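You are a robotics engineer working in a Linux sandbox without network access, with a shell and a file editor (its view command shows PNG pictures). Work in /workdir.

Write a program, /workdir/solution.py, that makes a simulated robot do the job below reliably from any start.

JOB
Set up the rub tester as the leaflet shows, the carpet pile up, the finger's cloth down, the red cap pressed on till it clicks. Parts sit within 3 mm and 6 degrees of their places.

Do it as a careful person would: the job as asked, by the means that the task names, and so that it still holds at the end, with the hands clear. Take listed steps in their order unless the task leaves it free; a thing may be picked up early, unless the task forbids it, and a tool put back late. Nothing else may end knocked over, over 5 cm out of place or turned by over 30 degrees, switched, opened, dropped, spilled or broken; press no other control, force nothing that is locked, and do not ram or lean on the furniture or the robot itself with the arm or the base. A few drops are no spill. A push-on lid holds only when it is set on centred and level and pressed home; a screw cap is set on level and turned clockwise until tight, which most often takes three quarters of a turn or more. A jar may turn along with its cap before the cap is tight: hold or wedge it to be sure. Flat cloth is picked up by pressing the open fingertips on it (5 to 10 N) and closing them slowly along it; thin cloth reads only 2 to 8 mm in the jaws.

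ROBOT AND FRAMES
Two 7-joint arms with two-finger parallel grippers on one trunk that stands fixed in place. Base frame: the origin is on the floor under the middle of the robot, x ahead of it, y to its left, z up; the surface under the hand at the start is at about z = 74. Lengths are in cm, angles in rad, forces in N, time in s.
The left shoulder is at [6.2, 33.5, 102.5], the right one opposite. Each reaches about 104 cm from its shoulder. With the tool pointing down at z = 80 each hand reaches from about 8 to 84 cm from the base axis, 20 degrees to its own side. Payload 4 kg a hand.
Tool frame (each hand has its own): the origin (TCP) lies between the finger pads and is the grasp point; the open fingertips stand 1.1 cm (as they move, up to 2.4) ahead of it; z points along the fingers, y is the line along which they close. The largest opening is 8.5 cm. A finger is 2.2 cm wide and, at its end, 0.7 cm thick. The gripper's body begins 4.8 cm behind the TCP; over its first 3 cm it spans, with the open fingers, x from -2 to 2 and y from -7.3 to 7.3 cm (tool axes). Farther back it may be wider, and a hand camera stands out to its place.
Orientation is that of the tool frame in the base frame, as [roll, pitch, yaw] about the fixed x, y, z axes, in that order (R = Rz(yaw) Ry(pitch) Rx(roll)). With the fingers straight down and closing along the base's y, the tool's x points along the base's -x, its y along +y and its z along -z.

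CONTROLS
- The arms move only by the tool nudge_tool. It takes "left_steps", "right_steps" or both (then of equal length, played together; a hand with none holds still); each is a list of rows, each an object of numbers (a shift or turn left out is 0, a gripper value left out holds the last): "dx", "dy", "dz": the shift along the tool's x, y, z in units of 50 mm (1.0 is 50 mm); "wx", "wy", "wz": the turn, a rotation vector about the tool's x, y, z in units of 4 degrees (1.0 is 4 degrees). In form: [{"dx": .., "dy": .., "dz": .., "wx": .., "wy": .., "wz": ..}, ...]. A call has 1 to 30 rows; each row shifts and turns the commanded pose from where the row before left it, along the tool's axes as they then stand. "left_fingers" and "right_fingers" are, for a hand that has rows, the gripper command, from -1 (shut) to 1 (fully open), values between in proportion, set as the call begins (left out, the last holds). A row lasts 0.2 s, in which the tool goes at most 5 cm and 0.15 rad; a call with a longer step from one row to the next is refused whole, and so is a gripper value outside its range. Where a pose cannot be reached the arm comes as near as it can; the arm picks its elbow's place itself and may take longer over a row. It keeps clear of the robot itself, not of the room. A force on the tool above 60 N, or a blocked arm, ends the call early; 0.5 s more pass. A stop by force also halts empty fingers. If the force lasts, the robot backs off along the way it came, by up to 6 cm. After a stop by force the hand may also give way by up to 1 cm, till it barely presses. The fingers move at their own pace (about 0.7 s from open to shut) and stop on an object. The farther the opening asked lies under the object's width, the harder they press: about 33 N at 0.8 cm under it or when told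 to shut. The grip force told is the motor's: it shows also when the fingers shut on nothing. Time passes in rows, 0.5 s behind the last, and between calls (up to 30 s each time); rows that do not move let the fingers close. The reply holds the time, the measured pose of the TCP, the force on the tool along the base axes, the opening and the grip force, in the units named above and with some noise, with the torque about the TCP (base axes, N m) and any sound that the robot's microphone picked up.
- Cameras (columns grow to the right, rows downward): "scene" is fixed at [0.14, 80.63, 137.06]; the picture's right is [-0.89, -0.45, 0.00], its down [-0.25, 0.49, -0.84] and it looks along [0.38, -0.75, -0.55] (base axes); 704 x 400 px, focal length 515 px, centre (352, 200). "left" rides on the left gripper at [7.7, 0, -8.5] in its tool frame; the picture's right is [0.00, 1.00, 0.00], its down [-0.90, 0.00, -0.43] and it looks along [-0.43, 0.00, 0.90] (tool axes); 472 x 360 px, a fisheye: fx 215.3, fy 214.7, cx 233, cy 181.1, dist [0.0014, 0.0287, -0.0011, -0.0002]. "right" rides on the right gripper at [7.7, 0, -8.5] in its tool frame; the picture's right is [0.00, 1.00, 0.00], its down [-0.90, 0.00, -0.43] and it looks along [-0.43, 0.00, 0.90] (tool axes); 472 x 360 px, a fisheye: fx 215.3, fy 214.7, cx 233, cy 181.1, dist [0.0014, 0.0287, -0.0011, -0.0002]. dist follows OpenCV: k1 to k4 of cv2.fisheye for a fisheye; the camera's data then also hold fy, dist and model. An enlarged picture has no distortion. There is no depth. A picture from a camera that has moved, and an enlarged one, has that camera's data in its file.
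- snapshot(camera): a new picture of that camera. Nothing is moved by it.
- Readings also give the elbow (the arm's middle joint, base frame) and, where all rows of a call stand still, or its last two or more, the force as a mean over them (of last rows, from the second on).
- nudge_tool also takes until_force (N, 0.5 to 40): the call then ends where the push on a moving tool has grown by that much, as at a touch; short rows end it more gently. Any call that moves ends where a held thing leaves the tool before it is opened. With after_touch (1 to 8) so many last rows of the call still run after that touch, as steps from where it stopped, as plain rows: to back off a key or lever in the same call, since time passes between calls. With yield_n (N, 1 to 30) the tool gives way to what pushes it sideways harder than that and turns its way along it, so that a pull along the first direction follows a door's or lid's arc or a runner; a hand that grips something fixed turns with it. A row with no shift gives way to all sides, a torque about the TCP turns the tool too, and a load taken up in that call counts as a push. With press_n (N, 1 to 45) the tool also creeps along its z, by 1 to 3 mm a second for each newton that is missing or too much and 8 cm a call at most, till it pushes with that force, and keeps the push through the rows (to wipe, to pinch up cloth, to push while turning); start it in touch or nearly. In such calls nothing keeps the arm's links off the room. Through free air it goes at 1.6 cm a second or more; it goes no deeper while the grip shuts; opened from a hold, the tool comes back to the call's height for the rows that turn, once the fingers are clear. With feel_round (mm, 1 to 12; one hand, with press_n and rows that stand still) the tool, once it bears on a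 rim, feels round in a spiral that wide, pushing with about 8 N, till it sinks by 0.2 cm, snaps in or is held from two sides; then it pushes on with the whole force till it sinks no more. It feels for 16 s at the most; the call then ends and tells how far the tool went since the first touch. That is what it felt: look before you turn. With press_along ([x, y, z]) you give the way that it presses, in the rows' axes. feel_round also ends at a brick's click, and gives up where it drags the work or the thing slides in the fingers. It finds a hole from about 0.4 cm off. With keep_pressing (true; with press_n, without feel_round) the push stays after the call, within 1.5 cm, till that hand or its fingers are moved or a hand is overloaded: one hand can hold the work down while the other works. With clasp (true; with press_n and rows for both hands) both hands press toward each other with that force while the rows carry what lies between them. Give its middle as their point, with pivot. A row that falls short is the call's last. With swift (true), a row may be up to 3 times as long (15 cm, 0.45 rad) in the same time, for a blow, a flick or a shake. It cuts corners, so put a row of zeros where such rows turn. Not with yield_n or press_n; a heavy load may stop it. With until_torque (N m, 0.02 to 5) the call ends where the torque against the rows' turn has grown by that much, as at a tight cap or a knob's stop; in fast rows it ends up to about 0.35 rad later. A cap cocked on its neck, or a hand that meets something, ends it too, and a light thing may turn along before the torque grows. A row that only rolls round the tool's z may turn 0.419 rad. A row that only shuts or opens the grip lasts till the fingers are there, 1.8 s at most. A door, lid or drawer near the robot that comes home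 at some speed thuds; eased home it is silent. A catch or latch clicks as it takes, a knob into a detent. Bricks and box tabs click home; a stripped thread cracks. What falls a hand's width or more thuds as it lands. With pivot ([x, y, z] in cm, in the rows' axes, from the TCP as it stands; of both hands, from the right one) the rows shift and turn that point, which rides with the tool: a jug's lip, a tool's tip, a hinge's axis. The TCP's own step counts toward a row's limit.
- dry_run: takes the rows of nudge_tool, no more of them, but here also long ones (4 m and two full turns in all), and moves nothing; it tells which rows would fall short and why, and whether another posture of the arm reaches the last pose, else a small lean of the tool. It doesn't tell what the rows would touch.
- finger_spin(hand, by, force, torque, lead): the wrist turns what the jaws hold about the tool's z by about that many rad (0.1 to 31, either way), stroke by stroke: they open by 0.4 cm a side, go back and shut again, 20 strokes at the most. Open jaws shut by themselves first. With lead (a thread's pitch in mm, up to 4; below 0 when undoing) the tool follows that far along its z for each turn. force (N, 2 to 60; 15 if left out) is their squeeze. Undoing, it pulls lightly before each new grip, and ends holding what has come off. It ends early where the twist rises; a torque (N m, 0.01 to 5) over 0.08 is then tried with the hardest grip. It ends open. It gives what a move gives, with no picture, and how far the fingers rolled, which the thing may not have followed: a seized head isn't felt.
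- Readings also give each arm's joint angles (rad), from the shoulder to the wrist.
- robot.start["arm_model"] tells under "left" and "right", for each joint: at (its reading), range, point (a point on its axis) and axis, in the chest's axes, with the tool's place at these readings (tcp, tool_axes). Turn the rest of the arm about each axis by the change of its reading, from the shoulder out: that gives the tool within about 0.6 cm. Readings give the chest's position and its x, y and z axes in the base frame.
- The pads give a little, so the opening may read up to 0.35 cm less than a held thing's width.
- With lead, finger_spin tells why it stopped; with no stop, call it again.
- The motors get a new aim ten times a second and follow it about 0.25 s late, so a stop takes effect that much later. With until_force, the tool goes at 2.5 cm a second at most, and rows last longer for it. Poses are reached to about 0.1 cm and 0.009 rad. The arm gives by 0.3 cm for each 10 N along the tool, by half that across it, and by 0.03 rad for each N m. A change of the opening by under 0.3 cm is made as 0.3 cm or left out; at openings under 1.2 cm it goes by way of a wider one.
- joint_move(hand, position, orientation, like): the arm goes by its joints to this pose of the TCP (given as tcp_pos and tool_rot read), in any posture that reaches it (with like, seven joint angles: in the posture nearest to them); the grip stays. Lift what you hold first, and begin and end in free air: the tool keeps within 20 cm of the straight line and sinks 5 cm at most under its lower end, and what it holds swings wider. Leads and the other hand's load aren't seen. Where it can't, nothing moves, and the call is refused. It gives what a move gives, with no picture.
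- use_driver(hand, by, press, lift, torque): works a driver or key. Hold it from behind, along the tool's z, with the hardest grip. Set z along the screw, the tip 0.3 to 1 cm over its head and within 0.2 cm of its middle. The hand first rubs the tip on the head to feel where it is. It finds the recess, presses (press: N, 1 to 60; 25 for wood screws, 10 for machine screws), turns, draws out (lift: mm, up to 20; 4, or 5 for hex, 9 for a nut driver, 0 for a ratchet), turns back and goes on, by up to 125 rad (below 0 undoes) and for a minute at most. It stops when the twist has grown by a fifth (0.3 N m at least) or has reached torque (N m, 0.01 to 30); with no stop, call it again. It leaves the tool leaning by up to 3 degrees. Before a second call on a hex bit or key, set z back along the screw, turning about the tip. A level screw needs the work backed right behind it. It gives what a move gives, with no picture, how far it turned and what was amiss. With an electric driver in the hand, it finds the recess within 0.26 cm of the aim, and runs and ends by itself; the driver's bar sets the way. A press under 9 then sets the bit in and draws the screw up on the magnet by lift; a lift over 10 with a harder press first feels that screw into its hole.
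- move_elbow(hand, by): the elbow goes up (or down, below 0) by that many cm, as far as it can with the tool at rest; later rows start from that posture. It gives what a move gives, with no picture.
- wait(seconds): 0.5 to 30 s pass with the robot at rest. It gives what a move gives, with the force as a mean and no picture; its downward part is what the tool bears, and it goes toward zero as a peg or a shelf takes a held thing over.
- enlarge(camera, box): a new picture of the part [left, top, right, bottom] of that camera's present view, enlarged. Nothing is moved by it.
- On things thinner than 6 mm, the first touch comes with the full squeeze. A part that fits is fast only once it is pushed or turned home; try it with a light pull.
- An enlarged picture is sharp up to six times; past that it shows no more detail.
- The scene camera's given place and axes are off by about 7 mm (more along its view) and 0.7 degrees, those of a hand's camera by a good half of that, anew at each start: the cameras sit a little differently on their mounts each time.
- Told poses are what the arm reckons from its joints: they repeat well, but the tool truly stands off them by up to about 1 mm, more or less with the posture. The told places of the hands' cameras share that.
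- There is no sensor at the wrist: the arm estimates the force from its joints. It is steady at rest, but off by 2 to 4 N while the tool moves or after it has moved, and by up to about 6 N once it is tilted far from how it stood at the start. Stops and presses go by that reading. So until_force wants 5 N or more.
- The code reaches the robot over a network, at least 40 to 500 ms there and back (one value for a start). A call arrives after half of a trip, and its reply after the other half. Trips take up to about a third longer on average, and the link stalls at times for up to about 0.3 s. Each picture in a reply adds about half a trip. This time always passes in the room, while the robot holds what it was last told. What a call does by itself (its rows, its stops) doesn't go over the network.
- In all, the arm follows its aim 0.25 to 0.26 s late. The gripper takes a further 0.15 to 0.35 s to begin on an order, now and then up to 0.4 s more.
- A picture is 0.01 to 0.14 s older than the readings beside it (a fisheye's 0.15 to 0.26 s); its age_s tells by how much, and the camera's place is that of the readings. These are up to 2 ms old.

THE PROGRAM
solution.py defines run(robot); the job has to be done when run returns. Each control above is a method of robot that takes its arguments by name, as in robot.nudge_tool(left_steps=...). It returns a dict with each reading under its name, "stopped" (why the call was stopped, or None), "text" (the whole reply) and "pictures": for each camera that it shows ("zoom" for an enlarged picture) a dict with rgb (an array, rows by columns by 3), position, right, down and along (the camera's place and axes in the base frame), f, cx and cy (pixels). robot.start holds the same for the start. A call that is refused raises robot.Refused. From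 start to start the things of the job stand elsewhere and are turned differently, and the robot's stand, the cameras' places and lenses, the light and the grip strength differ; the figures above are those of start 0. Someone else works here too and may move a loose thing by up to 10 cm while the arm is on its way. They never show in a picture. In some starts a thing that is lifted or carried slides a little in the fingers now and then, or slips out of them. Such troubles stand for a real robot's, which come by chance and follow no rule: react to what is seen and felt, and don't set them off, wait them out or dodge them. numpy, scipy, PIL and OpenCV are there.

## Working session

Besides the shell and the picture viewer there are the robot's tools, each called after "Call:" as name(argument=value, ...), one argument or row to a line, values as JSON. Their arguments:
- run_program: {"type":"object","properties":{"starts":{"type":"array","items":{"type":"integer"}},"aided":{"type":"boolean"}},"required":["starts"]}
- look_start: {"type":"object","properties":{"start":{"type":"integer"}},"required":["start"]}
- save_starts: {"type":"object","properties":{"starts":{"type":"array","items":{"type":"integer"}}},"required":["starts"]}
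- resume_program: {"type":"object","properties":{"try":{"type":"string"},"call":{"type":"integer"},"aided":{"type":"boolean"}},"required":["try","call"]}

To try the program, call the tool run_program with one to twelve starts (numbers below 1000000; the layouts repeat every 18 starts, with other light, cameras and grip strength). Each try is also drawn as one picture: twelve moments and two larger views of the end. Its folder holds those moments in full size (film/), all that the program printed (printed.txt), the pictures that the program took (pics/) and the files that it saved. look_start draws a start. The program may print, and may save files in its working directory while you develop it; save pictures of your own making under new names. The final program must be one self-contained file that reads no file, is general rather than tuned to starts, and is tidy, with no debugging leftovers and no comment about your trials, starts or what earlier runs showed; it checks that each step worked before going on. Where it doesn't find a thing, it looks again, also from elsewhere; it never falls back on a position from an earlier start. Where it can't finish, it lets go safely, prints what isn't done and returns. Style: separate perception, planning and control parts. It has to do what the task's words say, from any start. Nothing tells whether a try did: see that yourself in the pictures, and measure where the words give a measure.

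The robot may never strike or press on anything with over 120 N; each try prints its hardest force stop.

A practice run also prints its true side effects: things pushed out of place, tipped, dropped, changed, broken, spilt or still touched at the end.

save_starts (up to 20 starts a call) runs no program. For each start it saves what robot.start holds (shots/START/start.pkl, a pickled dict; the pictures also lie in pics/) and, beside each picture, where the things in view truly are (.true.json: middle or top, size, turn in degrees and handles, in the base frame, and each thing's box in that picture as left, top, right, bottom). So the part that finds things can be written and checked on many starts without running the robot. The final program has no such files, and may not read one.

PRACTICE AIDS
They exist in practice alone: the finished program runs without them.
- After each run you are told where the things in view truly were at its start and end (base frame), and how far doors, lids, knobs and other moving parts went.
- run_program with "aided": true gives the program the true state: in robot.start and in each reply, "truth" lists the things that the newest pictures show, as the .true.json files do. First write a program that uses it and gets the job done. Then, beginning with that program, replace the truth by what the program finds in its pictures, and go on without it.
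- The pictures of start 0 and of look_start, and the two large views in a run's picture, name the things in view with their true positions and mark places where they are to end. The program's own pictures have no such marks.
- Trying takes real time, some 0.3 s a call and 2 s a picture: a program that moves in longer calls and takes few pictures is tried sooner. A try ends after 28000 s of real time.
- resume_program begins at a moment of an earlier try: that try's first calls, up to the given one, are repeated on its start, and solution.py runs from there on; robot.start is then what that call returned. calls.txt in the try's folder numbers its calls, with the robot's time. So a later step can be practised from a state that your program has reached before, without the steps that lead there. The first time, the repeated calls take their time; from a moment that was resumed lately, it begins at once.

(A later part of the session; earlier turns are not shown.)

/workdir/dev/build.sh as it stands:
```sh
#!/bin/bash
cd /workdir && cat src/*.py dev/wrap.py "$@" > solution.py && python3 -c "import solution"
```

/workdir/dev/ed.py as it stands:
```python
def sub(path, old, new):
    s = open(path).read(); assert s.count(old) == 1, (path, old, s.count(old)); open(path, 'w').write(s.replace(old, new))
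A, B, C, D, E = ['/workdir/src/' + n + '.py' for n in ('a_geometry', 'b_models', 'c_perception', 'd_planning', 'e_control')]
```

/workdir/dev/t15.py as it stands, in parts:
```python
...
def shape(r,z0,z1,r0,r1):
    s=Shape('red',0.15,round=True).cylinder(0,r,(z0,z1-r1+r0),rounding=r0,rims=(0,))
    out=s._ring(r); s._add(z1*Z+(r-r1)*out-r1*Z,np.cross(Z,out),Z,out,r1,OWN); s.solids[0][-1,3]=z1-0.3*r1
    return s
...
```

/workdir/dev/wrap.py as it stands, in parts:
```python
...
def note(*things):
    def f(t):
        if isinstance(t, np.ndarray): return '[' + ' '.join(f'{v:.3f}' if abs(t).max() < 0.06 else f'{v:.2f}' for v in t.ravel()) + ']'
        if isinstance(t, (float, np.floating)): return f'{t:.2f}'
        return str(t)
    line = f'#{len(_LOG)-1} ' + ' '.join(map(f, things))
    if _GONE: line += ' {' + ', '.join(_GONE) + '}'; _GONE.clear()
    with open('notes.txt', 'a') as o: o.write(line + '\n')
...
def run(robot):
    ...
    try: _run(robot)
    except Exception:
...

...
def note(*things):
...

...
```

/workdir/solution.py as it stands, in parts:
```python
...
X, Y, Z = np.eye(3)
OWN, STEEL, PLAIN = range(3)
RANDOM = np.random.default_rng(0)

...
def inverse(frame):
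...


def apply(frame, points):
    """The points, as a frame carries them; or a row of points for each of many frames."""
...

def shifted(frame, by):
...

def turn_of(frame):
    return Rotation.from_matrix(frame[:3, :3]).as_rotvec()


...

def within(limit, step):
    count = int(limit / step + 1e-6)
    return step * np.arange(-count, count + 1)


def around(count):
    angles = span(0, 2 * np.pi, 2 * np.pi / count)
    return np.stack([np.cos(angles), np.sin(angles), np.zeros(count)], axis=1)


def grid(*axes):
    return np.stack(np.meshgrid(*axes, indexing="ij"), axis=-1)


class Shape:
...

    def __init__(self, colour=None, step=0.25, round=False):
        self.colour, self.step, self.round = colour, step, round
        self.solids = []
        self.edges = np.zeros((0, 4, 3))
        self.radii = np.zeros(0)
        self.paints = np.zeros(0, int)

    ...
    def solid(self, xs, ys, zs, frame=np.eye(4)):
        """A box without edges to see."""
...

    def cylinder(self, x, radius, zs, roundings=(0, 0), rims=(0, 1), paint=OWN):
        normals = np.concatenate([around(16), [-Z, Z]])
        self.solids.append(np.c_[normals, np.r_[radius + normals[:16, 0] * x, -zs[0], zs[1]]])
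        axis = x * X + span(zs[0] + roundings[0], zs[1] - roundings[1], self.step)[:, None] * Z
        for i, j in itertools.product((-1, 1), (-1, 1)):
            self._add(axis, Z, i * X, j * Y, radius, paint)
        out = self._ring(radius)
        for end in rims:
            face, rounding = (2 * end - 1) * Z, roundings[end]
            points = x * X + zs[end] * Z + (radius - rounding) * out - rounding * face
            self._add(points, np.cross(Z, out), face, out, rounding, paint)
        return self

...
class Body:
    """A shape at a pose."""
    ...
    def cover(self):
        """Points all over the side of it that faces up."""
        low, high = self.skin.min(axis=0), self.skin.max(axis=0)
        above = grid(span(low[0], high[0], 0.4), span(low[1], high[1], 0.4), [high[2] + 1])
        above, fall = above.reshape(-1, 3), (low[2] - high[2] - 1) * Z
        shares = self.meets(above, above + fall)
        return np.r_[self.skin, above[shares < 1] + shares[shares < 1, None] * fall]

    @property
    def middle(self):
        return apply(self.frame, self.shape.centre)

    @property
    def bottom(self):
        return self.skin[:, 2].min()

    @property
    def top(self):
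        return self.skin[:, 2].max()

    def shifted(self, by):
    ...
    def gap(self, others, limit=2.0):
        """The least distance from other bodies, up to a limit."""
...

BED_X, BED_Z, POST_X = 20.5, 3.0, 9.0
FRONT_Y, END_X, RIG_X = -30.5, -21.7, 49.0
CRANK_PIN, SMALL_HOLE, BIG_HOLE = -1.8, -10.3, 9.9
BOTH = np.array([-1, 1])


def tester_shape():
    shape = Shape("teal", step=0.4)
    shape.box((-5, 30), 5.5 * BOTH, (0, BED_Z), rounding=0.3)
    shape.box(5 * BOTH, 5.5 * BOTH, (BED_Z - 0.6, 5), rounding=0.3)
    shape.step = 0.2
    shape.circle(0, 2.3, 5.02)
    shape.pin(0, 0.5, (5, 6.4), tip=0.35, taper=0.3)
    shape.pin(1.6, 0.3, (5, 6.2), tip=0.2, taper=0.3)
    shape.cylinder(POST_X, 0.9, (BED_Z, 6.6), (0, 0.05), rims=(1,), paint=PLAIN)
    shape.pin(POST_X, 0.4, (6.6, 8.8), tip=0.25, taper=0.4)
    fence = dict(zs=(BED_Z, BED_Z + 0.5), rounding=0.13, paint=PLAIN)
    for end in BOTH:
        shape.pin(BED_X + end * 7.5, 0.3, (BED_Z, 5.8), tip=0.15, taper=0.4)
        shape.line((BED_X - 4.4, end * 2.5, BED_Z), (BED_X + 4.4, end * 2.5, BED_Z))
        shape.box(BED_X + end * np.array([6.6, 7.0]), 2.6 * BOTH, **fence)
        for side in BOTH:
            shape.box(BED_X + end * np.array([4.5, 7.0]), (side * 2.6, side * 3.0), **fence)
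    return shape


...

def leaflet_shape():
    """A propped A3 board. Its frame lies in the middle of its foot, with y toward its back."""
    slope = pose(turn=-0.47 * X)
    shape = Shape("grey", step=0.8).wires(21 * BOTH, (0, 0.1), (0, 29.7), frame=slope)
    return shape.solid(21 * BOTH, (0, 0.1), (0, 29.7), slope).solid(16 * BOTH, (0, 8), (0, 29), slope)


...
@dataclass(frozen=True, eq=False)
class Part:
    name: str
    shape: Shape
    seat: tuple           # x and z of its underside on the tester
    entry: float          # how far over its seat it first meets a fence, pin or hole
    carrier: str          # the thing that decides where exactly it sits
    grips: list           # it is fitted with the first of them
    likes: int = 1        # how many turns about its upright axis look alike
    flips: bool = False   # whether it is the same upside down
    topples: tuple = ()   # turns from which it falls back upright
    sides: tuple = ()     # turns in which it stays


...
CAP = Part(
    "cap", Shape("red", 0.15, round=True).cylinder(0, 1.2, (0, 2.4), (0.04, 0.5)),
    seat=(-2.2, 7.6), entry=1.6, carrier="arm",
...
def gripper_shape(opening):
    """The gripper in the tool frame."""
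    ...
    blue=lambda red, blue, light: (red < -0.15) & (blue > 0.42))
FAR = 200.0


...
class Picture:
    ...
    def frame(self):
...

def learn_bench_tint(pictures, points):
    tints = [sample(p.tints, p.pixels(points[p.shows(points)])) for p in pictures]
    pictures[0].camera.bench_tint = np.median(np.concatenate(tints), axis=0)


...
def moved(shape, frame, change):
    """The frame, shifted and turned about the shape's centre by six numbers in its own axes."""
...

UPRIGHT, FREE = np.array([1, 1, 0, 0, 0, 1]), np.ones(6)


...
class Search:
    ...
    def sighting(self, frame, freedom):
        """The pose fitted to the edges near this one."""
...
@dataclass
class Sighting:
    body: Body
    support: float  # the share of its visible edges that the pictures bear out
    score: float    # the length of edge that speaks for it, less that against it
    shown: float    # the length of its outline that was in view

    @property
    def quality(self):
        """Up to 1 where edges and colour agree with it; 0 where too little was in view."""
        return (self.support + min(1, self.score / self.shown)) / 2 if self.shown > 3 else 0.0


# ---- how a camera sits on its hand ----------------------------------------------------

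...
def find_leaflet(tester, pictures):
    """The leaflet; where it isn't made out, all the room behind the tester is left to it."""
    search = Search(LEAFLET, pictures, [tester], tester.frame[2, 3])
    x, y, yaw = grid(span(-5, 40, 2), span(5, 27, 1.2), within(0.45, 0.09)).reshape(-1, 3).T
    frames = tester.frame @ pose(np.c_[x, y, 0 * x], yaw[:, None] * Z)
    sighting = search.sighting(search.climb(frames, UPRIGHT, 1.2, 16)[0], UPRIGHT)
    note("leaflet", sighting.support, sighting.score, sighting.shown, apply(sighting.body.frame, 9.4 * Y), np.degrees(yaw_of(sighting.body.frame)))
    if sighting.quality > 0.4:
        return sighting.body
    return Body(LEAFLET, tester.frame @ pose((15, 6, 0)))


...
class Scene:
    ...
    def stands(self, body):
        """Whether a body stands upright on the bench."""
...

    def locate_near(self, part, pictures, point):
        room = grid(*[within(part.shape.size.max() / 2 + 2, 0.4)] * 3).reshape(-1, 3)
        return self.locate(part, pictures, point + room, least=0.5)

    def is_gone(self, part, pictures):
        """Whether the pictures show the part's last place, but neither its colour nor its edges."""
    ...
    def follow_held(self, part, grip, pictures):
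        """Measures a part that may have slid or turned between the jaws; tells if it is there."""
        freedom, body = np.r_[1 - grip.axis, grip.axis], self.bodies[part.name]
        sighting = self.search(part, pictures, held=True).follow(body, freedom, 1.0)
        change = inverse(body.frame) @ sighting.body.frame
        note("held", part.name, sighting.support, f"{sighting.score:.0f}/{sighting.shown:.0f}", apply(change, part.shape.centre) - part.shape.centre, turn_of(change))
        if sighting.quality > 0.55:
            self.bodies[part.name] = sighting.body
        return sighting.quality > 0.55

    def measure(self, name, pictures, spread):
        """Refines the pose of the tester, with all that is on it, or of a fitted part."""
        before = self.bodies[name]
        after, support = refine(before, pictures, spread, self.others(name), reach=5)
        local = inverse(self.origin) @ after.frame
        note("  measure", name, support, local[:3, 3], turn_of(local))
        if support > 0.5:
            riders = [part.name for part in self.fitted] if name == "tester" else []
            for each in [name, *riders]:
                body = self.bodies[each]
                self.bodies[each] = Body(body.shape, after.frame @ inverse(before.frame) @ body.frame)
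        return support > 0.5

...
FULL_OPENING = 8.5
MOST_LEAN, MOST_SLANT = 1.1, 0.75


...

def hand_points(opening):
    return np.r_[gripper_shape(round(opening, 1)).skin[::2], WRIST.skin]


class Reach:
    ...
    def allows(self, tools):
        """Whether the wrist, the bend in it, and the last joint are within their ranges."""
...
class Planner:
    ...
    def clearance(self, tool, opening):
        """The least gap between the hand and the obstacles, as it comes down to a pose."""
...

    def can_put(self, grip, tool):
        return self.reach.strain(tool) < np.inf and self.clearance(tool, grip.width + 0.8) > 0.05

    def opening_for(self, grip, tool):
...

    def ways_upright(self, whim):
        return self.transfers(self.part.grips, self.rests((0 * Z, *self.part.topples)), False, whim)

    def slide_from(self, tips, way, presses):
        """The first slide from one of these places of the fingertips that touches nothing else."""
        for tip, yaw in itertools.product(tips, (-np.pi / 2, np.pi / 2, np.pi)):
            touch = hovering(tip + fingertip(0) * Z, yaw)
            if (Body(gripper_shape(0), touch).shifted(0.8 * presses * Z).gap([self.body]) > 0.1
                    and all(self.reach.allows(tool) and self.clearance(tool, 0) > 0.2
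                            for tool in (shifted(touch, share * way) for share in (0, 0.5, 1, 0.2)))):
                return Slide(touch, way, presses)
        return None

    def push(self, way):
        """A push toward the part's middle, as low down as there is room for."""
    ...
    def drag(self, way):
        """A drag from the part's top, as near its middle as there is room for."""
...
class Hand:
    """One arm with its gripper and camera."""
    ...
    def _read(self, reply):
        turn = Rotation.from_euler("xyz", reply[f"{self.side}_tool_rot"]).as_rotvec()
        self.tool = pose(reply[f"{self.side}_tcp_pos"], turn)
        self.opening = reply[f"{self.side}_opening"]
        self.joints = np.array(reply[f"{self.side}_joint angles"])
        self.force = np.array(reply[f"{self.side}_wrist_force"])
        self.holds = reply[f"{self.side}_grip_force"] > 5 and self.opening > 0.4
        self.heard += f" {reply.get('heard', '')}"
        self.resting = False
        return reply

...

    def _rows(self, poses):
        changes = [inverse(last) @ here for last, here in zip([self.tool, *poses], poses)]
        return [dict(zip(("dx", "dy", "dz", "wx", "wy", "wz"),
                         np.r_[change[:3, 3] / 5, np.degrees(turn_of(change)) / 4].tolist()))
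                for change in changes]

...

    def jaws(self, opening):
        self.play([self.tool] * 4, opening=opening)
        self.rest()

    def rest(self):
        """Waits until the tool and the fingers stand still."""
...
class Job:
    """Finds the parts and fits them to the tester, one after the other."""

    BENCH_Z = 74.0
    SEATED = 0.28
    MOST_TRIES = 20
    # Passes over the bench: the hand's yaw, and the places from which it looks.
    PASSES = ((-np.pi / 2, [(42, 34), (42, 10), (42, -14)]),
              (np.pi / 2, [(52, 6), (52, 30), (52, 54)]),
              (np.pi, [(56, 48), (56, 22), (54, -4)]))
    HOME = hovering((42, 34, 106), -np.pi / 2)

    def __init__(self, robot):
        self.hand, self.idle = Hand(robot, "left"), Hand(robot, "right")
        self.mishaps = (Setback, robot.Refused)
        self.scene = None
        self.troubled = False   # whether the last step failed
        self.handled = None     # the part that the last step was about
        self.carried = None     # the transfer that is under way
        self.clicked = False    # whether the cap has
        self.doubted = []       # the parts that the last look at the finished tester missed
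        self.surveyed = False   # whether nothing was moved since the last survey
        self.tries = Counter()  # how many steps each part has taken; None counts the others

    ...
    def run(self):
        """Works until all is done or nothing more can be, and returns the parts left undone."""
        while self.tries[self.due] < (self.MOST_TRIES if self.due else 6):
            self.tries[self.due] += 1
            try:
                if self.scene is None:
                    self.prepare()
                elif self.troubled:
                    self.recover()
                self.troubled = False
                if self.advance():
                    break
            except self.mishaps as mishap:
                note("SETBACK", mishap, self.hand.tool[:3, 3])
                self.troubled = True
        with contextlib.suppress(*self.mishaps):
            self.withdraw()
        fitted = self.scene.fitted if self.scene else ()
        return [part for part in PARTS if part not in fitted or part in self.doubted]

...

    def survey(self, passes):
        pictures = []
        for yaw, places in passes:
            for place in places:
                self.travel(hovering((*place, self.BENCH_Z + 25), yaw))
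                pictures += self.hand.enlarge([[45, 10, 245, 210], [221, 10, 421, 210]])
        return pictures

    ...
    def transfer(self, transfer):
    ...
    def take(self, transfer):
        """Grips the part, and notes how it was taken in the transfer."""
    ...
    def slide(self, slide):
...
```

```bash
cd /workdir; sed -n 291,560p src/e_control.py
```

```text
                    return
                refuted.append(seeming.middle)
            if not attempt:
                if self.inspect(part, scene.seat_of(part)):
                    return
                pictures = pictures + self.survey(self.PASSES[2:])

    def inspect(self, part, body):
        """Looks closely from three sides where a part may be; tells whether it is found there."""
        hand, scene, pictures = self.hand, self.scene, []
        scene.bodies[part.name] = body
        for yaw in hand.reach.bearing(body.frame) + np.array([1.2, 3.3, 5.4]):
            tool = hovering((*body.middle[:2], body.top + 8), yaw) @ pose(4 * X)
            if hand.reach.allows(tool):
                self.travel(tool)
                pictures += hand.look(body, margin=2.0)
        if pictures and not scene.locate_near(part, pictures, body.middle):
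            scene.forget(part)
        return part.name in scene.bodies

    def recover(self):
        """Gets clear, and looks at the whole bench again, not trusting where the last part was."""
        self.withdraw()
        for part in [self.handled] if self.handled else self.doubted:
            self.scene.forget(part)
        self.handled = None
        self.review(self.survey(self.PASSES[:2]), thorough=True)

    def check_loose(self, part):
        """Makes sure that a part lies about where it was seen, and measures it anew."""
        if not self.scene.follow(part, self.hand.look(self.scene.bodies[part.name])):
            raise Setback(f"the {part.name} isn't where it was seen")

    def check_neighbours(self, part):
        """Makes sure that nothing else in view has been moved."""
        scene, pictures = self.scene, [self.hand.snapshot()]
        gone = [other for other in scene.loose if other is not part and scene.is_gone(other, pictures)]
        note("neighbours")
        if gone and not self.surveyed:
            raise Setback(f"the {gone[0].name} has been moved")

    def check_held(self, transfer, held, *others):
        """The part's pose in the hand, and the pictures that it was measured in."""
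        hand, scene, part = self.hand, self.scene, transfer.part
        hand.rest()
        scene.bodies[part.name] = Body(part.shape, hand.tool @ held)
        pictures = hand.look(scene.bodies[part.name], *others)
        if not (hand.holds and scene.follow_held(part, transfer.grip, pictures)):
            raise Setback(f"the {part.name} isn't in the hand as it was taken")
        return inverse(hand.tool) @ scene.bodies[part.name].frame, pictures

    def check_fitted(self, part):
        """Looks whether a part that was just let go sits where it should."""
        scene = self.scene
        self.travel(at_height(self.hand.tool, scene.bench_z + 14))
        scene.bodies[part.name] = scene.seat_of(part)
        pictures = self.hand.look(scene.bodies[part.name], scene.bodies["tester"])
        if not (scene.align(pictures, part.name) and scene.is_in_place(part)):
            raise Setback(f"the {part.name} doesn't sit in its place")
        gone = [other for other in scene.fitted if scene.is_gone(other, pictures)]
        note("fitted", part.name)
        if gone:
            raise Setback(f"the {gone[0].name} has left its place")

    def check_all(self):
        """Looks at the finished tester from both ends."""
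        scene, pictures = self.scene, []
        for x, turn in ((8, 0), (14, np.pi)):
            self.travel(hovering(apply(scene.origin, (x, -4, 18)), yaw_of(scene.origin) + turn))
            pictures += self.hand.look(*scene.bodies.values())
        scene.align(pictures)
        self.doubted = [part for part in PARTS if not scene.confirms(part, pictures)]
        note("final", len(self.doubted))
        if self.doubted:
            raise Setback("the tester doesn't look complete")

    # ---- handling ----

    def advance(self):
        """Takes the next step, and tells whether there is none left."""
        scene = self.scene
        part = self.handled = self.due
        if part is None:
            self.check_all()
            return True
        if part.name not in scene.bodies:
            raise Setback(f"the {part.name} isn't to be seen")
        if scene.is_in_place(part):
            if part is CAP and not self.clicked:
                self.press_cap()
            scene.fitted.add(part)
            return False
        if self.clicked and part not in (FINGER, WEIGHT):
            raise Setback(f"the {part.name} is out of place, but locked in by the cap")
        first = self.planner(part).blocker() or part
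        scene.fitted.discard(first)
        for moving in [first, *self.planner(first).neighbours()]:
            self.handled = moving
            if move := self.approach(moving, seats=moving is part):
                self.surveyed = False
                (self.slide if isinstance(move, Slide) else self.transfer)(move)
                return False
        raise Setback(f"there is no way to take the {first.name}")

    def approach(self, part, seats):
        """Plans a move, if there is one, and brings the hand over the part to see that it holds."""
        hand, scene = self.hand, self.scene
        for _ in range(3):
            planned = scene.bodies[part.name]
            moves = self.planner(part).moves(seats, whim=0.3 * max(0, self.tries[self.due] - 1))
            move = next((move for move in moves if hand.reaches(move.stops)), None)
            if move is None:
                return None
            note("plan", part.name, describe(move, scene))
            self.travel(move.stops[0], move.opening)
            self.check_neighbours(part)
            self.check_loose(part)
            if scene.bodies[part.name].offset(planned) < 0.5 and hand.reaches(move.stops):
                return move
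        raise Setback(f"the {part.name} keeps looking different")

    def transfer(self, transfer):
        hand, scene, part = self.hand, self.scene, transfer.part
        self.take(transfer)
        self.carry(transfer, transfer.target @ transfer.grasp)
        if transfer.seats:
            self.insert(transfer)
            self.release(transfer.grip.width)
            self.check_fitted(part)
        else:
            self.set_down(transfer)
            self.release(transfer.grip.width)
            if not self.inspect(part, Body(part.shape, transfer.target)):
                raise Setback(f"the {part.name} hasn't stayed where it was put")

    def take(self, transfer):
        """Grips the part, and notes how it was taken in the transfer."""
        hand, scene, part, grip = self.hand, self.scene, transfer.part, transfer.grip

        def latest():
            frames = likenesses(part, scene.bodies[part.name].frame)
            return frames[np.abs(frames - transfer.start)[:, :3, :3].sum(axis=(1, 2)).argmin()]

        tool = latest() @ transfer.grasp
        above = max(3, scene.bodies[part.name].top + 3.5 - tool[2, 3])
        hand.move(shifted(tool, above * backward(tool)))
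        self.check_loose(part)
        start = latest()
        tool = start @ transfer.grasp
        if hand.feel(tool, force=8, step=0.5):
            raise Setback("the fingers met something")
        hand.settle(tool)
        self.carried = transfer
        hand.jaws(max(0, grip.width - 1))
        note("grip", hand.opening, hand.tool[:3, 3] - tool[:3, 3], hand.force)
        error = (inverse(start) @ hand.tool - transfer.grasp)[:3, 3]
        transfer.grasp = shifted(transfer.grasp, error * (1 - grip.axis))
        transfer.start = start
        if not hand.holds or abs(hand.opening - grip.width + 0.15) > 0.4:
            self.release(hand.opening)
            raise Setback(f"the jaws missed the {part.name}")

    def carry(self, transfer, goal):
        """Lifts the held part, and takes it over a goal, no higher than it has to."""
        hand, part, held = self.hand, transfer.part, inverse(transfer.grasp)
        self.scene.bodies[part.name] = Body(part.shape, hand.tool @ held)
        planner = self.planner(part)
        if (way := planner.way_out()).any():
            hand.move(shifted(hand.tool, 0.4 * Z), step=0.5)
            hand.feel(shifted(hand.tool, way), force=15, step=0.5)
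        points = np.r_[apply(held, part.shape.skin), hand_points(transfer.grip.width)]
        lifted, *onward = planner.passage(hand.tool, goal, points, self.scene.bench_z, margin=1.5)
        hand.move(lifted, step=1.5)
        hand.move(*onward, step=2.5)

    def set_down(self, transfer):
        """Lowers the held part until the bench bears it."""
        hand, held = self.hand, inverse(transfer.grasp)
        for _ in range(2):
            held, _ = self.check_held(transfer, held)
            goal = transfer.target @ inverse(held)
            if not self.planner(transfer.part).can_put(transfer.grip, shifted(goal, 0.15 * Z)):
                goal = shifted(hand.tool, (goal - hand.tool)[2, 3] * Z)
            hand.move(shifted(goal, 1.2 * Z), step=1.0)
        hand.feel(shifted(goal, -0.8 * Z), force=5, step=0.2)
        note("set down", hand.tool[:3, 3] - goal[:3, 3], hand.force)

    def line_up(self, transfer, held, above):
        """Brings the held part over its seat, measures both, and returns the part's pose in the hand."""
        hand, scene, part = self.hand, self.scene, transfer.part
        goal = scene.seat_of(part).frame @ inverse(held)
        hand.move(shifted(goal, (part.entry + above) * Z), step=1.0)
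        held, pictures = self.check_held(transfer, held, scene.bodies["tester"])
        scene.align(pictures, None if part.carrier == "tester" else part.carrier)
        return held

    def insert(self, transfer):
        """Lowers the held part onto its seat, and tries again where it lands too high."""
        hand, scene, part, held = self.hand, self.scene, transfer.part, inverse(transfer.grasp)
        for attempt in range(4):
            for above in (1.2, 0.5):
                held = self.line_up(transfer, held, above)
            goal = scene.seat_of(part).frame @ inverse(held)
            if not self.planner(part).can_put(transfer.grip, shifted(goal, 0.15 * Z)):
                raise Setback(f"the {part.name} has turned too far in the hand")
            hand.settle(shifted(goal, (part.entry + 0.3) * Z))
            hand.heard = ""
            hand.feel(shifted(goal, -0.8 * Z), force=10, step=0.25)
            note("down", hand.tool[:3, 3] - goal[:3, 3], hand.force, hand.heard)
            if attempt and hand.holds and hand.tool[2, 3] - goal[2, 3] > self.SEATED:
                hand.play([hand.tool] * 5, press_n=8, feel_round=3)
                hand.rest()
                note("felt round", hand.tool[:3, 3] - goal[:3, 3], hand.force)
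            if not hand.holds:
                raise Setback(f"the {part.name} left the hand")
            if part is CAP and hand.tool[2, 3] - goal[2, 3] < 0.8:
                hand.feel(shifted(hand.tool, -3 * Z), force=30, step=0.2)
                self.clicked = "snap" in hand.heard
                note("pressed", hand.tool[:3, 3] - goal[:3, 3], hand.force, hand.heard)
            if hand.tool[2, 3] - goal[2, 3] < self.SEATED:
                return self.centre(part, held)
            hand.move(at_height(hand.tool, goal[2, 3] + part.entry + 1.2), step=1.0)
        raise Setback(f"the {part.name} doesn't go home")

    def centre(self, part, held):
        """Brings a seated part, and what it is pinned to, to the middle of their play."""
        goal = self.scene.place_of(part) @ inverse(held)
        self.hand.settle(at_height(goal, self.hand.tool[2, 3] + 0.05))
        note("centred", self.hand.tool[:3, 3] - goal[:3, 3], self.hand.force)

    def press_cap(self):
        """Presses the cap, which sits on its pin, home with the shut fingertips."""
        hand, scene = self.hand, self.scene
        top = apply(scene.bodies[CAP.name].frame, CAP.shape.size[2] * Z)
        touch = hovering(top + fingertip(0) * Z, yaw_of(scene.origin))
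        self.travel(shifted(touch, 2 * Z), opening=0)
        hand.settle(shifted(touch, 1 * Z))
        hand.heard = ""
        pressed = hand.feel(shifted(touch, -3.5 * Z), force=38, step=0.2)
        home = pressed and hand.tool[2, 3] < touch[2, 3] + 0.1
        self.clicked = "snap" in hand.heard or (home and self.tries[CAP] > 2)
        note("pressed", hand.tool[:3, 3] - touch[:3, 3], hand.force, hand.heard)
        hand.move(shifted(touch, 4 * Z), step=1.0)
        if not self.clicked:
            raise Setback("the cap didn't click")
        self.check_fitted(CAP)

    def slide(self, slide):
        hand = self.hand
        touched = hand.feel(shifted(slide.touch, -0.8 * slide.presses * Z), force=5, step=0.3)
        if slide.presses and touched:
            hand.play(hand.reach.line(hand.tool, shifted(hand.tool, slide.way), 0.4), press_n=6)
        elif not slide.presses:
            hand.move(shifted(hand.tool, 0.15 * touched * Z))
            hand.feel(shifted(hand.tool, slide.way), force=10, step=0.4)
        note("dragged", hand.tool[:3, 3] - slide.touch[:3, 3], hand.force)
        hand.move(shifted(hand.tool, 8 * Z), step=1.0)
        self.recover()


def run(robot):
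    undone = Job(robot).run()
    if undone:
        print("Not done: not in place are the", ", ".join(part.name for part in undone))
```

```bash
cd /workdir; grep -n -i "cap\|pressed\|snap" runs/026_start64/notes.txt | cut -c1-220 | tail -40; cat dev/drop.sh; ls dev
```

```text
7:#44 locate cap 0.98 47/66
20:#50 neighbours {fra 161/165/378 1.00, blo 0/0/102 0.00, arm 145/206/388 0.99, cap 0/0/32 0.00, fin 0/0/12 0.88, wei 84/97/97 0.99}
30:#115 locate carpet 0.13 -5/9 0.34 -27/59 0.93 107/112 {arm 1530/1632/388 0.97, cap 134/192/32 0.96, wei 504/532/97 0.97, fra 1392/1401/378 0.88, blo 408/612/102 0.96, fin 34/36/12 0.93}
33:#120 neighbours {fra 238/239/378 1.00, blo 0/0/102 0.00, arm 140/165/388 1.00, cap 0/0/32 0.00, fin 0/0/12 0.95, wei 90/97/97 0.97}
51:#177 neighbours {blo 0/0/102 0.00, arm 19/23/388 0.88, cap 0/0/32 0.00, fin 0/0/12 0.00, wei 82/84/97 0.91}
61:#243 locate frame 0.45 39/186 0.39 -40/134 0.99 193/236 {arm 1533/1623/388 0.99, cap 136/192/32 0.98, wei 146/164/97 0.74, car 1593/1642/384 0.91, blo 441/612/102 0.96, fin 33/36/12 0.93}
64:#248 neighbours {blo 0/0/102 0.00, arm 185/206/388 1.00, cap 0/0/32 0.00, fin 7/12/12 0.93, wei 14/18/97 1.00}
75:#308 locate frame 0.51 76/194 0.35 -32/111 0.89 209/240 {arm 1529/1621/388 0.96, cap 137/192/32 0.98, wei 325/354/97 0.90, car 1586/1641/384 0.96, blo 426/612/102 0.96, fin 34/36/12 0.93}
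78:#313 neighbours {blo 25/25/102 1.00, arm 242/276/388 1.00, cap 0/0/32 0.00, fin 6/12/12 0.93, wei 53/68/97 0.93}
96:#356 neighbours {arm 326/363/388 1.00, cap 19/32/32 0.98, fin 9/12/12 0.95, wei 0/0/97 0.00}
107:#414 locate block 0.99 107/98 0.00 0/0 0.99 107/98 {arm 1546/1628/388 0.98, cap 136/192/32 0.98, wei 501/534/97 0.97, car 713/713/384 0.00, fra 1485/1493/364 0.91, fin 34/36/12 0.91}
110:#418 neighbours {arm 182/203/388 1.00, cap 23/32/32 1.00, fin 0/0/12 0.00, wei 83/97/97 1.00}
128:#468 neighbours {cap 0/0/32 0.00, fin 7/12/12 0.92, wei 89/97/97 0.99}
139:#522   measure tester 0.86 [0.025 0.036 -0.011] [0.000 0.000 0.001] {cap 137/192/32 0.99, wei 194/237/97 0.95, car 711/711/384 0.00, fra 1484/1488/364 0.91, blo 231/413/105 0.89}
144:#538 neighbours {cap 0/0/32 0.00, fin 8/12/12 0.97, wei 13/29/97 0.96}
163:#593 plan cap seat grip 0 at [-0.  0.  3.] lean [0, 0] open 4.6
166:#597 follow cap 1.00 15/11 0.06
168:#602 follow cap 1.00 15/11 0.02
170:#619 SETBACK DROPPED cap [58.60 29.22 87.60]
172:#649 locate cap 1.00 26/43 0.35 -24/44 1.00 29/46
176:#659 locate cap 1.00 36/28 0.00 -4/7 1.00 37/28 {fin 34/36/12 0.92}
178:#660 plan cap seat grip 0 at [-0.5  0.   3. ] lean [15, 15] open 4.6
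181:#664 follow cap 1.00 15/11 0.04
183:#668 follow cap 1.00 15/11 0.03
186:#677 held cap 1.00 7/7 [0.005 0.014 0.007] [0.000 -0.001 0.000]
190:#681 held cap 1.00 7/7 [0.003 0.003 -0.003] [0.000 -0.002 0.000]
194:#692 pressed [0.05 0.01 -0.29] [-0.50 -1.70 1.90]     
197:#706   measure cap 1.00 [-2.25 0.00 7.60] [0.000 0.000 -0.002]
198:#706 fitted cap {blo 0/0/105 0.00, arm 281/289/364 0.99, fra 245/267/364 0.98, car 1/4/384 0.00}
199:#717 TEXT heard: snap
200:#718 pressed [0.06 0.05 0.27] [-0.70 -0.20 2.60]  snap 
202:#722   measure cap 1.00 [-2.23 0.08 7.60] [0.000 0.000 -0.001]
203:#722 fitted cap {blo 0/0/105 0.00, arm 291/299/364 1.00, fra 219/269/364 0.89, car 3/9/384 0.00}
215:#782   measure tester 0.87 [0.014 0.021 0.004] [0.000 0.000 -0.000] {arm 855/984/364 0.95, cap 86/128/32 0.99, wei 511/537/97 0.97, car 411/460/384 0.00, fra 1118/1148/364 0.90, blo 0/0/105 0.81}
225:#820   measure tester 0.89 [0.005 0.008 0.010] [0.000 0.000 0.000] {arm 834/872/364 0.99, cap 89/128/32 0.99, wei 512/536/97 0.96, car 397/433/384 0.00, fra 1108/1144/364 0.92, blo 0/0/105 0.76}
240:#888   measure tester 0.90 [-0.008 0.014 -0.012] [0.000 0.000 -0.001] {arm 810/874/364 0.99, cap 88/128/32 0.99, car 396/437/384 0.00, fra 1076/1133/364 0.92, blo 0/0/105 0.78}
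265:#956 fitted weight {fin 2/4/12 0.00, blo 0/0/105 0.00, arm 263/279/364 1.00, fra 248/248/364 1.00, car 53/53/384 0.00, cap 0/0/32 0.00}
269:#965   measure cap 1.00 [-2.19 0.07 7.60] [0.000 0.000 -0.001]
#!/bin/bash
# drop.sh "names" times
cd /workdir && sed "s/_WHICH = WHICH/_WHICH = '$1'/; s/_TIMES = TIMES/_TIMES = $2/" dev/h_drop.py > /tmp/h.py && dev/build.sh /tmp/h.py
base.py
build.sh
colours.py
cover.py
crop.py
drop.sh
drops.py
ed.py
h_calib.py
h_drop.py
h_dropdata.py
h_flip.py
joints.py
lib.py
listdrops.py
mont.py
offs.py
plan.py
resume.py
shapefit.py
show.py
sum.py
sum2.py
t1.py
t10.py
t11.py
t12.py
t13.py
t14.py
t15.py
t16.py
t2.py
t20.py
t21.py
t22.py
t23.py
t24.py
t25.py
t3.py
t30.py
t31.py
t32.py
t33.py
t34.py
t35.py
t4.py
t5.py
t6.py
t7.py
t8.py
t9.py
tri.py
viz.py
wrap.py
```

```bash
cd /workdir; cp -r src src_v3
cat > dev/final.sh <<'EOF'
#!/bin/bash
cd /workdir && cat src/*.py | grep -v -E '^\s*(note\(|_GONE\.)' > solution.py && python3 -c "import solution"
EOF
chmod +x dev/final.sh; dev/final.sh; awk 'length>100 {print FILENAME": "FNR": "length": "$0}' solution.py; python3 -m pyflakes solution.py 2>&1 | head; python3 - <<'EOF'
import ast,re,collections
s=open('/workdir/solution.py').read()
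t=ast.parse(s)
names=collections.Counter(re.findall(r'[A-Za-z_][A-Za-z_0-9]*',s))
for n in ast.walk(t):
    if isinstance(n,(ast.FunctionDef,ast.ClassDef)) and names[n.name]<2 and not n.name.startswith('__'): print('unused def',n.name)
    if isinstance(n,ast.Attribute) and isinstance(n.ctx,ast.Store):
        loads=[m for m in ast.walk(t) if isinstance(m,ast.Attribute) and m.attr==n.attr and isinstance(m.ctx,ast.Load)]
        if not loads: print('unused attr',n.attr)
for f in ast.walk(t):
    if isinstance(f,ast.FunctionDef):
        st={m.id for m in ast.walk(f) if isinstance(m,ast.Name) and isinstance(m.ctx,ast.Store)}|{a.arg for a in f.args.args}
        ld={m.id for m in ast.walk(f) if isinstance(m,ast.Name) and isinstance(m.ctx,ast.Load)}
        u=st-ld-{'_','self'}
        if u: print(f.name,u)
for n in t.body:
    if isinstance(n,ast.Assign):
        for m in ast.walk(n):
            if isinstance(m,ast.Name) and isinstance(m.ctx,ast.Store) and names[m.id]<2: print('unused const',m.id)
print([f.name for f in ast.walk(t) if isinstance(f,(ast.FunctionDef,ast.ClassDef)) and not ast.get_docstring(f) and not f.name.startswith('__')])
EOF
```

```text
solution.py: 373: 102:     return shape.solid(21 * BOTH, (0, 0.1), (0, 29.7), slope).solid(16 * BOTH, (0, 8), (0, 29), slope)
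solution.py: 769: 102:             ends = [apply(body.frame, points + 0.15 * side * body.shape.edges[:, 1]) for side in BOTH]
solution.py: 793: 104:         which, edge, points, outward, pixels = (a[seen] for a in (which, edge, points, outward, pixels))
solution.py: 1085: 103:             flat = Body(part.shape, moved(part.shape, frame, np.r_[0, 0, 0, np.cross(up.round(), up)]))
solution.py: 1169: 102:                 self.bodies[each] = Body(body.shape, after.frame @ inverse(before.frame) @ body.frame)
solution.py: 1424: 102:                             for tool in (shifted(touch, share * way) for share in (0, 0.5, 1, 0.2)))):
solution.py: 1460: 101:             if all(body.shifted(share * way).gap(self.obstacles) > least for share in (0.2, 0.5, 1)):
solution.py: 1783: 101:             if thorough or not (part.name in scene.bodies and scene.stands(scene.bodies[part.name])):
solution.py: 1831: 103:         gone = [other for other in scene.loose if other is not part and scene.is_gone(other, pictures)]
solution.py: 1977: 105:         """Brings the held part over its seat, measures both, and returns the part's pose in the hand."""
python3.13: No module named pyflakes
unused attr force
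follow_held {'change'}
measure {'local'}
transfer {'scene', 'hand'}
['inverse', 'shifted', 'at_height', 'turn_of', 'yaw_of', 'unit', 'within', 'around', 'grid', 'tester_shape', 'Part', 'blurred', 'learn_bench_tint', 'Sighting', 'hand_points', 'run', '_add', '_ring', 'box', 'cylinder', 'circle', 'line', 'rectangle', 'size', 'skin', 'middle', 'bottom', 'top', 'shifted', 'cells', 'pixels', 'rays', 'holds', 'frame', 'eye', 'pixels', 'tints', 'mask', 'misses', 'score', 'frames', 'origin', 'bench_z', 'loose', 'others', 'search', 'forget', 'locate_near', 'bearing', 'stops', 'stops', 'can_put', 'ways_upright', '_read', '_rows', '_lines', 'jaws', 'snapshot', 'enlarge', 'planner', 'survey', 'transfer', 'slide', 'latest']
```

```bash
cd /workdir; cat > /tmp/tidy.py <<'EOF'
exec(open('/workdir/dev/ed.py').read())
import re
# ---- geometry
sub(A, 'def __init__(self, colour=None, step=0.25, round=False):\n        self.colour, self.step, self.round = colour, step, round',
       'def __init__(self, colour=None, step=0.25, is_round=False):\n        self.colour, self.step, self.is_round = colour, step, is_round')
for p in (A, B, C, D, E):
    s = open(p).read()
    s = re.sub(r'(shape|self)\.round\b(?!\()', r'\1.is_round', s).replace(' round=True', ' is_round=True')
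    open(p, 'w').write(s)
sub(A, 'def within(limit, step):\n', 'def within(limit, step):\n    """The multiples of a step from -limit to limit."""\n')
sub(A, 'def around(count):\n', 'def around(count):\n    """Level unit vectors, evenly spread."""\n')
sub(A, 'def grid(*axes):\n', 'def grid(*axes):\n    """All points that have one coordinate from each of these lists."""\n')
sub(A, 'def turn_of(frame):\n', 'def turn_of(frame):\n    """A frame\'s rotation vector."""\n')
sub(A, 'OWN, STEEL, PLAIN = range(3)\n', 'OWN, STEEL, PLAIN = range(3)  # the paints of a shape\'s edges\n')
sub(A, '    def cylinder(self, x, radius, zs, roundings=(0, 0), rims=(0, 1), paint=OWN):\n',
       '    def cylinder(self, x, radius, zs, roundings=(0, 0), rims=(0, 1), paint=OWN):\n        """An upright cylinder that stands on the x axis."""\n')
# ---- models
sub(B, '''    return shape.solid(21 * BOTH, (0, 0.1), (0, 29.7), slope).solid(16 * BOTH, (0, 8), (0, 29), slope)
''', '''    shape.solid(21 * BOTH, (0, 0.1), (0, 29.7), slope)
    return shape.solid(16 * BOTH, (0, 8), (0, 29), slope)
''')
sub(B, '''BED_X, BED_Z, POST_X = 20.5, 3.0, 9.0
FRONT_Y, END_X, RIG_X = -30.5, -21.7, 49.0
CRANK_PIN, SMALL_HOLE, BIG_HOLE = -1.8, -10.3, 9.9
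''', '''BED_X, BED_Z, POST_X = 20.5, 3.0, 9.0               # the carpet's bed and the arm's post
FRONT_Y, END_X, RIG_X = -30.5, -21.7, 49.0          # the bounds of the tester's stretch of bench
CRANK_PIN, SMALL_HOLE, BIG_HOLE = -1.8, -10.3, 9.9  # along the block and along the arm
''')
sub(B, 'def tester_shape():\n', 'def tester_shape():\n    """The bare tester: base, motor housing, spindle, post, and the bed\'s pins and fences."""\n')
sub(B, 'class Part:\n', 'class Part:\n    """A loose part: how it looks, where it goes, and how it can be handled."""\n')
sub(B, 'def leaflet_shape():\n    """A propped A3 board. Its frame lies in the middle of its foot, with y toward its back."""',
       'def leaflet_shape():\n    """A propped A3 board. Its frame lies in the middle of its foot, with y toward its back."""')
# ---- perception
sub(C, 'FAR = 200.0\n', 'FAR = 200.0  # the depth of a pixel that shows nothing known\n')
sub(C, '''            ends = [apply(body.frame, points + 0.15 * side * body.shape.edges[:, 1]) for side in BOTH]
''', '''            tangents = body.shape.edges[:, 1]
            ends = [apply(body.frame, points + 0.15 * side * tangents) for side in BOTH]
''')
sub(C, '''        which, edge, points, outward, pixels = (a[seen] for a in (which, edge, points, outward, pixels))
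''', '''        which, edge, points, outward, pixels = (
            each[seen] for each in (which, edge, points, outward, pixels))
''')
sub(C, '''            flat = Body(part.shape, moved(part.shape, frame, np.r_[0, 0, 0, np.cross(up.round(), up)]))
''', '''            levelling = np.r_[0, 0, 0, np.cross(up.round(), up)]
            flat = Body(part.shape, moved(part.shape, frame, levelling))
''')
sub(C, '''        local = inverse(self.origin) @ after.frame
        note("  measure", name, support, local[:3, 3], turn_of(local))
        if support > 0.5:
            riders = [part.name for part in self.fitted] if name == "tester" else []
            for each in [name, *riders]:
                body = self.bodies[each]
                self.bodies[each] = Body(body.shape, after.frame @ inverse(before.frame) @ body.frame)
''', '''        note("  measure", name, support, (inverse(self.origin) @ after.frame)[:3, 3], turn_of(inverse(self.origin) @ after.frame))
        if support > 0.5:
            change = after.frame @ inverse(before.frame)
            riders = [part.name for part in self.fitted] if name == "tester" else []
            for each in [name, *riders]:
                self.bodies[each] = Body(self.bodies[each].shape, change @ self.bodies[each].frame)
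''')
sub(C, '''        change = inverse(body.frame) @ sighting.body.frame
        note("held", part.name, sighting.support, f"{sighting.score:.0f}/{sighting.shown:.0f}", apply(change, part.shape.centre) - part.shape.centre, turn_of(change))
''', '''        note("held", part.name, sighting.support, f"{sighting.score:.0f}/{sighting.shown:.0f}", apply(inverse(body.frame) @ sighting.body.frame, part.shape.centre) - part.shape.centre, turn_of(inverse(body.frame) @ sighting.body.frame))
''')
sub(C, 'def learn_bench_tint(pictures, points):\n', 'def learn_bench_tint(pictures, points):\n    """Takes the camera\'s colour cast from points that are mostly bare bench."""\n')
sub(C, 'UPRIGHT, FREE = np.array([1, 1, 0, 0, 0, 1]), np.ones(6)\n', '# Freedoms: along and about which of its own axes a shape may be moved.\nUPRIGHT, FREE = np.array([1, 1, 0, 0, 0, 1]), np.ones(6)\n')
sub(C, 'class Sighting:\n', 'class Sighting:\n    """A pose of a shape, and what speaks for it."""\n')
sub(C, '# ---- how a camera sits on its hand ----------------------------------------------------', '# ---- the tester, the leaflet, and how the camera sits on its hand ---------------------')
sub(C, '''    """The leaflet; where it isn't made out, all the room behind the tester is left to it."""''',
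       '''    """The leaflet, as an obstacle. Unless it is made out, it blocks all behind the tester."""''')
sub(C, '    def locate_near(self, part, pictures, point):\n', '    def locate_near(self, part, pictures, point):\n        """Searches around a point, in pictures from close by."""\n')
# ---- planning
sub(D, 'MOST_LEAN, MOST_SLANT = 1.1, 0.75\n', 'MOST_LEAN, MOST_SLANT = 1.1, 0.75  # of the fingers from plumb, and of their closing from level\n')
sub(D, 'def hand_points(opening):\n', 'def hand_points(opening):\n    """Points all over the gripper and the wrist, in the tool frame."""\n')
sub(D, '''            if (Body(gripper_shape(0), touch).shifted(0.8 * presses * Z).gap([self.body]) > 0.1
                    and all(self.reach.allows(tool) and self.clearance(tool, 0) > 0.2
                            for tool in (shifted(touch, share * way) for share in (0, 0.5, 1, 0.2)))):
''', '''            tools = [shifted(touch, share * way) for share in (0, 0.5, 1, 0.2)]
            if (Body(gripper_shape(0), touch).shifted(0.8 * presses * Z).gap([self.body]) > 0.1
                    and all(self.reach.allows(t) and self.clearance(t, 0) > 0.2 for t in tools)):
''')
sub(D, '''            if all(body.shifted(share * way).gap(self.obstacles) > least for share in (0.2, 0.5, 1)):
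                if slide := self.push(way) or self.drag(way):
                    yield slide
''', '''            gaps = (body.shifted(share * way).gap(self.obstacles) for share in (0.2, 0.5, 1))
            if all(gap > least for gap in gaps) and (slide := self.push(way) or self.drag(way)):
                yield slide
''')
sub(D, '    def can_put(self, grip, tool):\n', '    def can_put(self, grip, tool):\n        """Whether the hand can come down to this pose and open there."""\n')
sub(D, '    def ways_upright(self, whim):\n', '    def ways_upright(self, whim):\n        """The transfers that leave the part upright on clear bench."""\n')
sub(D, '''    @property
    def stops(self):
        take, put''', '''    @property
    def stops(self):
        """The poses that the tool has to reach."""
        take, put''')
sub(D, '''    @property
    def stops(self):
        return [shifted(self.touch''', '''    @property
    def stops(self):
        """The poses that the tool has to reach."""
        return [shifted(self.touch''')
# ---- control
sub(E, '        self.force = np.array(reply[f"{self.side}_wrist_force"])\n', '')
sub(E, '''            if thorough or not (part.name in scene.bodies and scene.stands(scene.bodies[part.name])):
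''', '''            body = scene.bodies.get(part.name)
            if thorough or body is None or not scene.stands(body):
''')
sub(E, '''        gone = [other for other in scene.loose if other is not part and scene.is_gone(other, pictures)]
''', '''        others = [other for other in scene.loose if other is not part]
        gone = [other for other in others if scene.is_gone(other, pictures)]
''')
sub(E, '''        """Brings the held part over its seat, measures both, and returns the part's pose in the hand."""''',
       '''        """Brings the held part over its seat and measures both; returns its pose in the hand."""''')
sub(E, '''        hand, scene, part = self.hand, self.scene, transfer.part
        self.take(transfer)
''', '''        """Takes a part to its seat or to a rest on the bench, and sees that it is there."""
        part = transfer.part
        self.take(transfer)
''')
sub(E, '    def slide(self, slide):\n', '    def slide(self, slide):\n        """Slides a part along the bench, and looks where everything has come to lie."""\n')
sub(E, '    def survey(self, passes):\n', '    def survey(self, passes):\n        """Pictures of the whole bench from above."""\n')
sub(E, '    def jaws(self, opening):\n', '    def jaws(self, opening):\n        """Opens or shuts the jaws with the tool at rest."""\n')
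sub(E, '    def _rows(self, poses):\n', '    def _rows(self, poses):\n        """The rows of nudge_tool that lead from the present pose through these."""\n')
sub(E, '''    BENCH_Z = 74.0
    SEATED = 0.28
    MOST_TRIES = 20
''', '''    BENCH_Z = 74.0   # roughly; a touch on the tester gives the exact height
    SEATED = 0.28    # how far over its seat a part may stop on its way down
    MOST_TRIES = 20  # steps for one part
''')
sub(E, '''        self.mishaps = (Setback, robot.Refused)
''', '''        self.mishaps = (Setback, robot.Refused, ValueError)  # the last is a fit that breaks down
''')
sub(E, '''        self.clicked = False    # whether the cap has
''', '''        self.clicked = False    # whether the cap has clicked home
''')
sub(E, '''                note("SETBACK", mishap, self.hand.tool[:3, 3])
''', '''                note("SETBACK", mishap, self.hand.tool[:3, 3], type(mishap).__name__ if isinstance(mishap, ValueError) else "")
                print(f"Setback: {mishap}")
''')
sub(E, '''def run(robot):
    undone = Job(robot).run()
    if undone:
        print("Not done: not in place are the", ", ".join(part.name for part in undone))
''', '''def run(robot):
    undone = Job(robot).run()
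    if undone:
        print("Not done. Still to be fitted:", ", ".join(part.name for part in undone))
    else:
        print("The rub tester is set up.")
''')
EOF
python3 /tmp/tidy.py && cat >> dev/wrap.py <<'EOF'

_hread = Hand._read
def _hr(s, reply):
    s.force = np.array(reply[f"{s.side}_wrist_force"]); return _hread(s, reply)
Hand._read = _hr
EOF
grep -n "\.round\b" src/*.py | cut -c1-160; dev/final.sh; awk 'length>100 {print FILENAME": "FNR": "length": "$0}' solution.py; wc solution.py; dev/build.sh; cat dev/sum2.py dev/offs.py
```

```text
src/c_perception.py:235:    for window in np.round(np.r_[np.geomspace(reach, 4, 1 + reach // 3), 4, 4]):
src/c_perception.py:453:        angles[::2, :2] = np.round(angles[::2, :2] / (np.pi / 2)) * np.pi / 2
src/c_perception.py:617:            levelling = np.r_[0, 0, 0, np.cross(up.round(), up)]
src/d_planning.py:145:        key = tool.round(2).tobytes(), opening
  2073  11688 100073 solution.py
# only the story: setbacks, odd plans, where parts were found, crashes
import sys,re,glob,os
def short(v): return '('+','.join(f'{x:g}' for x in v)+')'
for pat in sys.argv[1:]:
  for f in sorted(glob.glob(f'/workdir/runs/{pat}*/notes.txt')):
    items=[]; last=None; started=False; pend=None; seen={}
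    for l in open(f):
        l=l.rstrip(); w=l.split()
        if len(w)<2 or not l.startswith('#'): items.append(l[:160]); continue
        k=w[1]; l0=re.sub(r' \{.*','',l); c=w[0]
        nums=[list(map(float,x.split())) for x in re.findall(r'\[([-0-9. ]*)\]',l0)]
        if k=='plan': started=True
        if k=='locate': last=w[2]; continue
        if k=='at':
            if started: pend=(f"{last[:3]}@{short(round(v) for v in nums[0][:2])[:-1]},{nums[0][2]:.1f})"+('' if nums[1][2]>0.995 else '^'+short(round(v,1)+0 for v in nums[1])))
            continue
        out=None
        if k=='SETBACK':
            t=re.sub(r' \[.*','',l0.split('SETBACK ')[1]); t='SLIP' if 'left the tool' in t else t.replace('DROPPED','DROP').replace('the ','')[:50]
            out=('\n  ' if t.startswith(('DROP','SLIP')) else '')+f'{c}!{t}'
        if k in('CRASH','REFUSED'): out=l0[:200]
        if k=='untwist': out='untwist'
        if k=='cpu': out=f'\n  END {c} cpu {w[2]}'
        if k=='dragged': out='slid'+short(round(v,1) for v in nums[0])
        if k=='felt': out=f'felt {nums[0][2]}'
        if k=='plan' and not('seat' in l and 'lean [0, 0]' in l):
            m=re.search(r'lean \[(.*?)\]',l); t=re.search(r'tilt (\d+)',l); g=re.search(r'grip (\d)',l)
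            out=f"{c}>{w[2][:3]} {w[3][:4]}"+(f" t{t[1]}" if t else '')+(f" g{g[1]} l{m[1].replace(', ','/')}" if m else '')
        if k=='down' and abs(nums[0][2])>=0.28: out=f'{c} down {nums[0][2]}'
        if k=='pressed' and 'snap' not in l: out=l0
        if k=='final' and w[2]!='0': out=l0
        if k=='TEXT' and not('heard' in l or 'left the tool' in l or 'would fall' in l): out=c+' '+l0.split('TEXT ')[1][:60]
        if k in('plan','SETBACK','cpu','fitted') and pend: items.append(pend); pend=None
        if out:
            key=re.sub(r'#\d+','',out); seen[key]=seen.get(key,0)+1
            if seen[key]<=3 or 'SLIP' in key: items.append(out)
    print('==',f.split('/')[-2],' '.join(items)[:int(os.environ.get('N',1800))])
import sys,re,glob,numpy as np
nom=dict(carpet=20.5,frame=20.5,block=-0.4,arm=8.1,cap=-2.2,finger=18.0,weight=18.0)
for pat in sys.argv[1:]:
  for f in sorted(glob.glob(f'/workdir/runs/{pat}*/notes.txt')):
    L=open(f).read().split('\n'); row={}; fin={}; pend={}
    for l in L:
        w=l.split()
        if len(w)>3 and w[1]=='measure' and w[2] in nom and float(w[3])>0.5:
            n=[list(map(float,x.split())) for x in re.findall(r'\[([-0-9. ]*)\]',l)]
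            pend[w[2]]=(n[0][0]-nom[w[2]],n[0][1],np.degrees(n[1][2]))
        if len(w)>2 and w[1]=='fitted': row[w[2]]=pend.get(w[2])
        if len(w)>2 and w[1]=='final': fin=dict(pend)
    g=lambda v,a=False: '      ?     ' if v is None else f'{v[0]*10:4.1f},{v[1]*10:4.1f}'+(f',{v[2]:4.1f}°' if a else '')
    print(f.split('/')[-2][-7:], 'B',g(row.get('block'),1),'A',g(row.get('arm'),1),'F',g(row.get('finger')),'| A',g(fin.get('arm'),1),'C',g(fin.get('cap')),'W',g(fin.get('weight')), 'Fr', g(fin.get('frame')))
```

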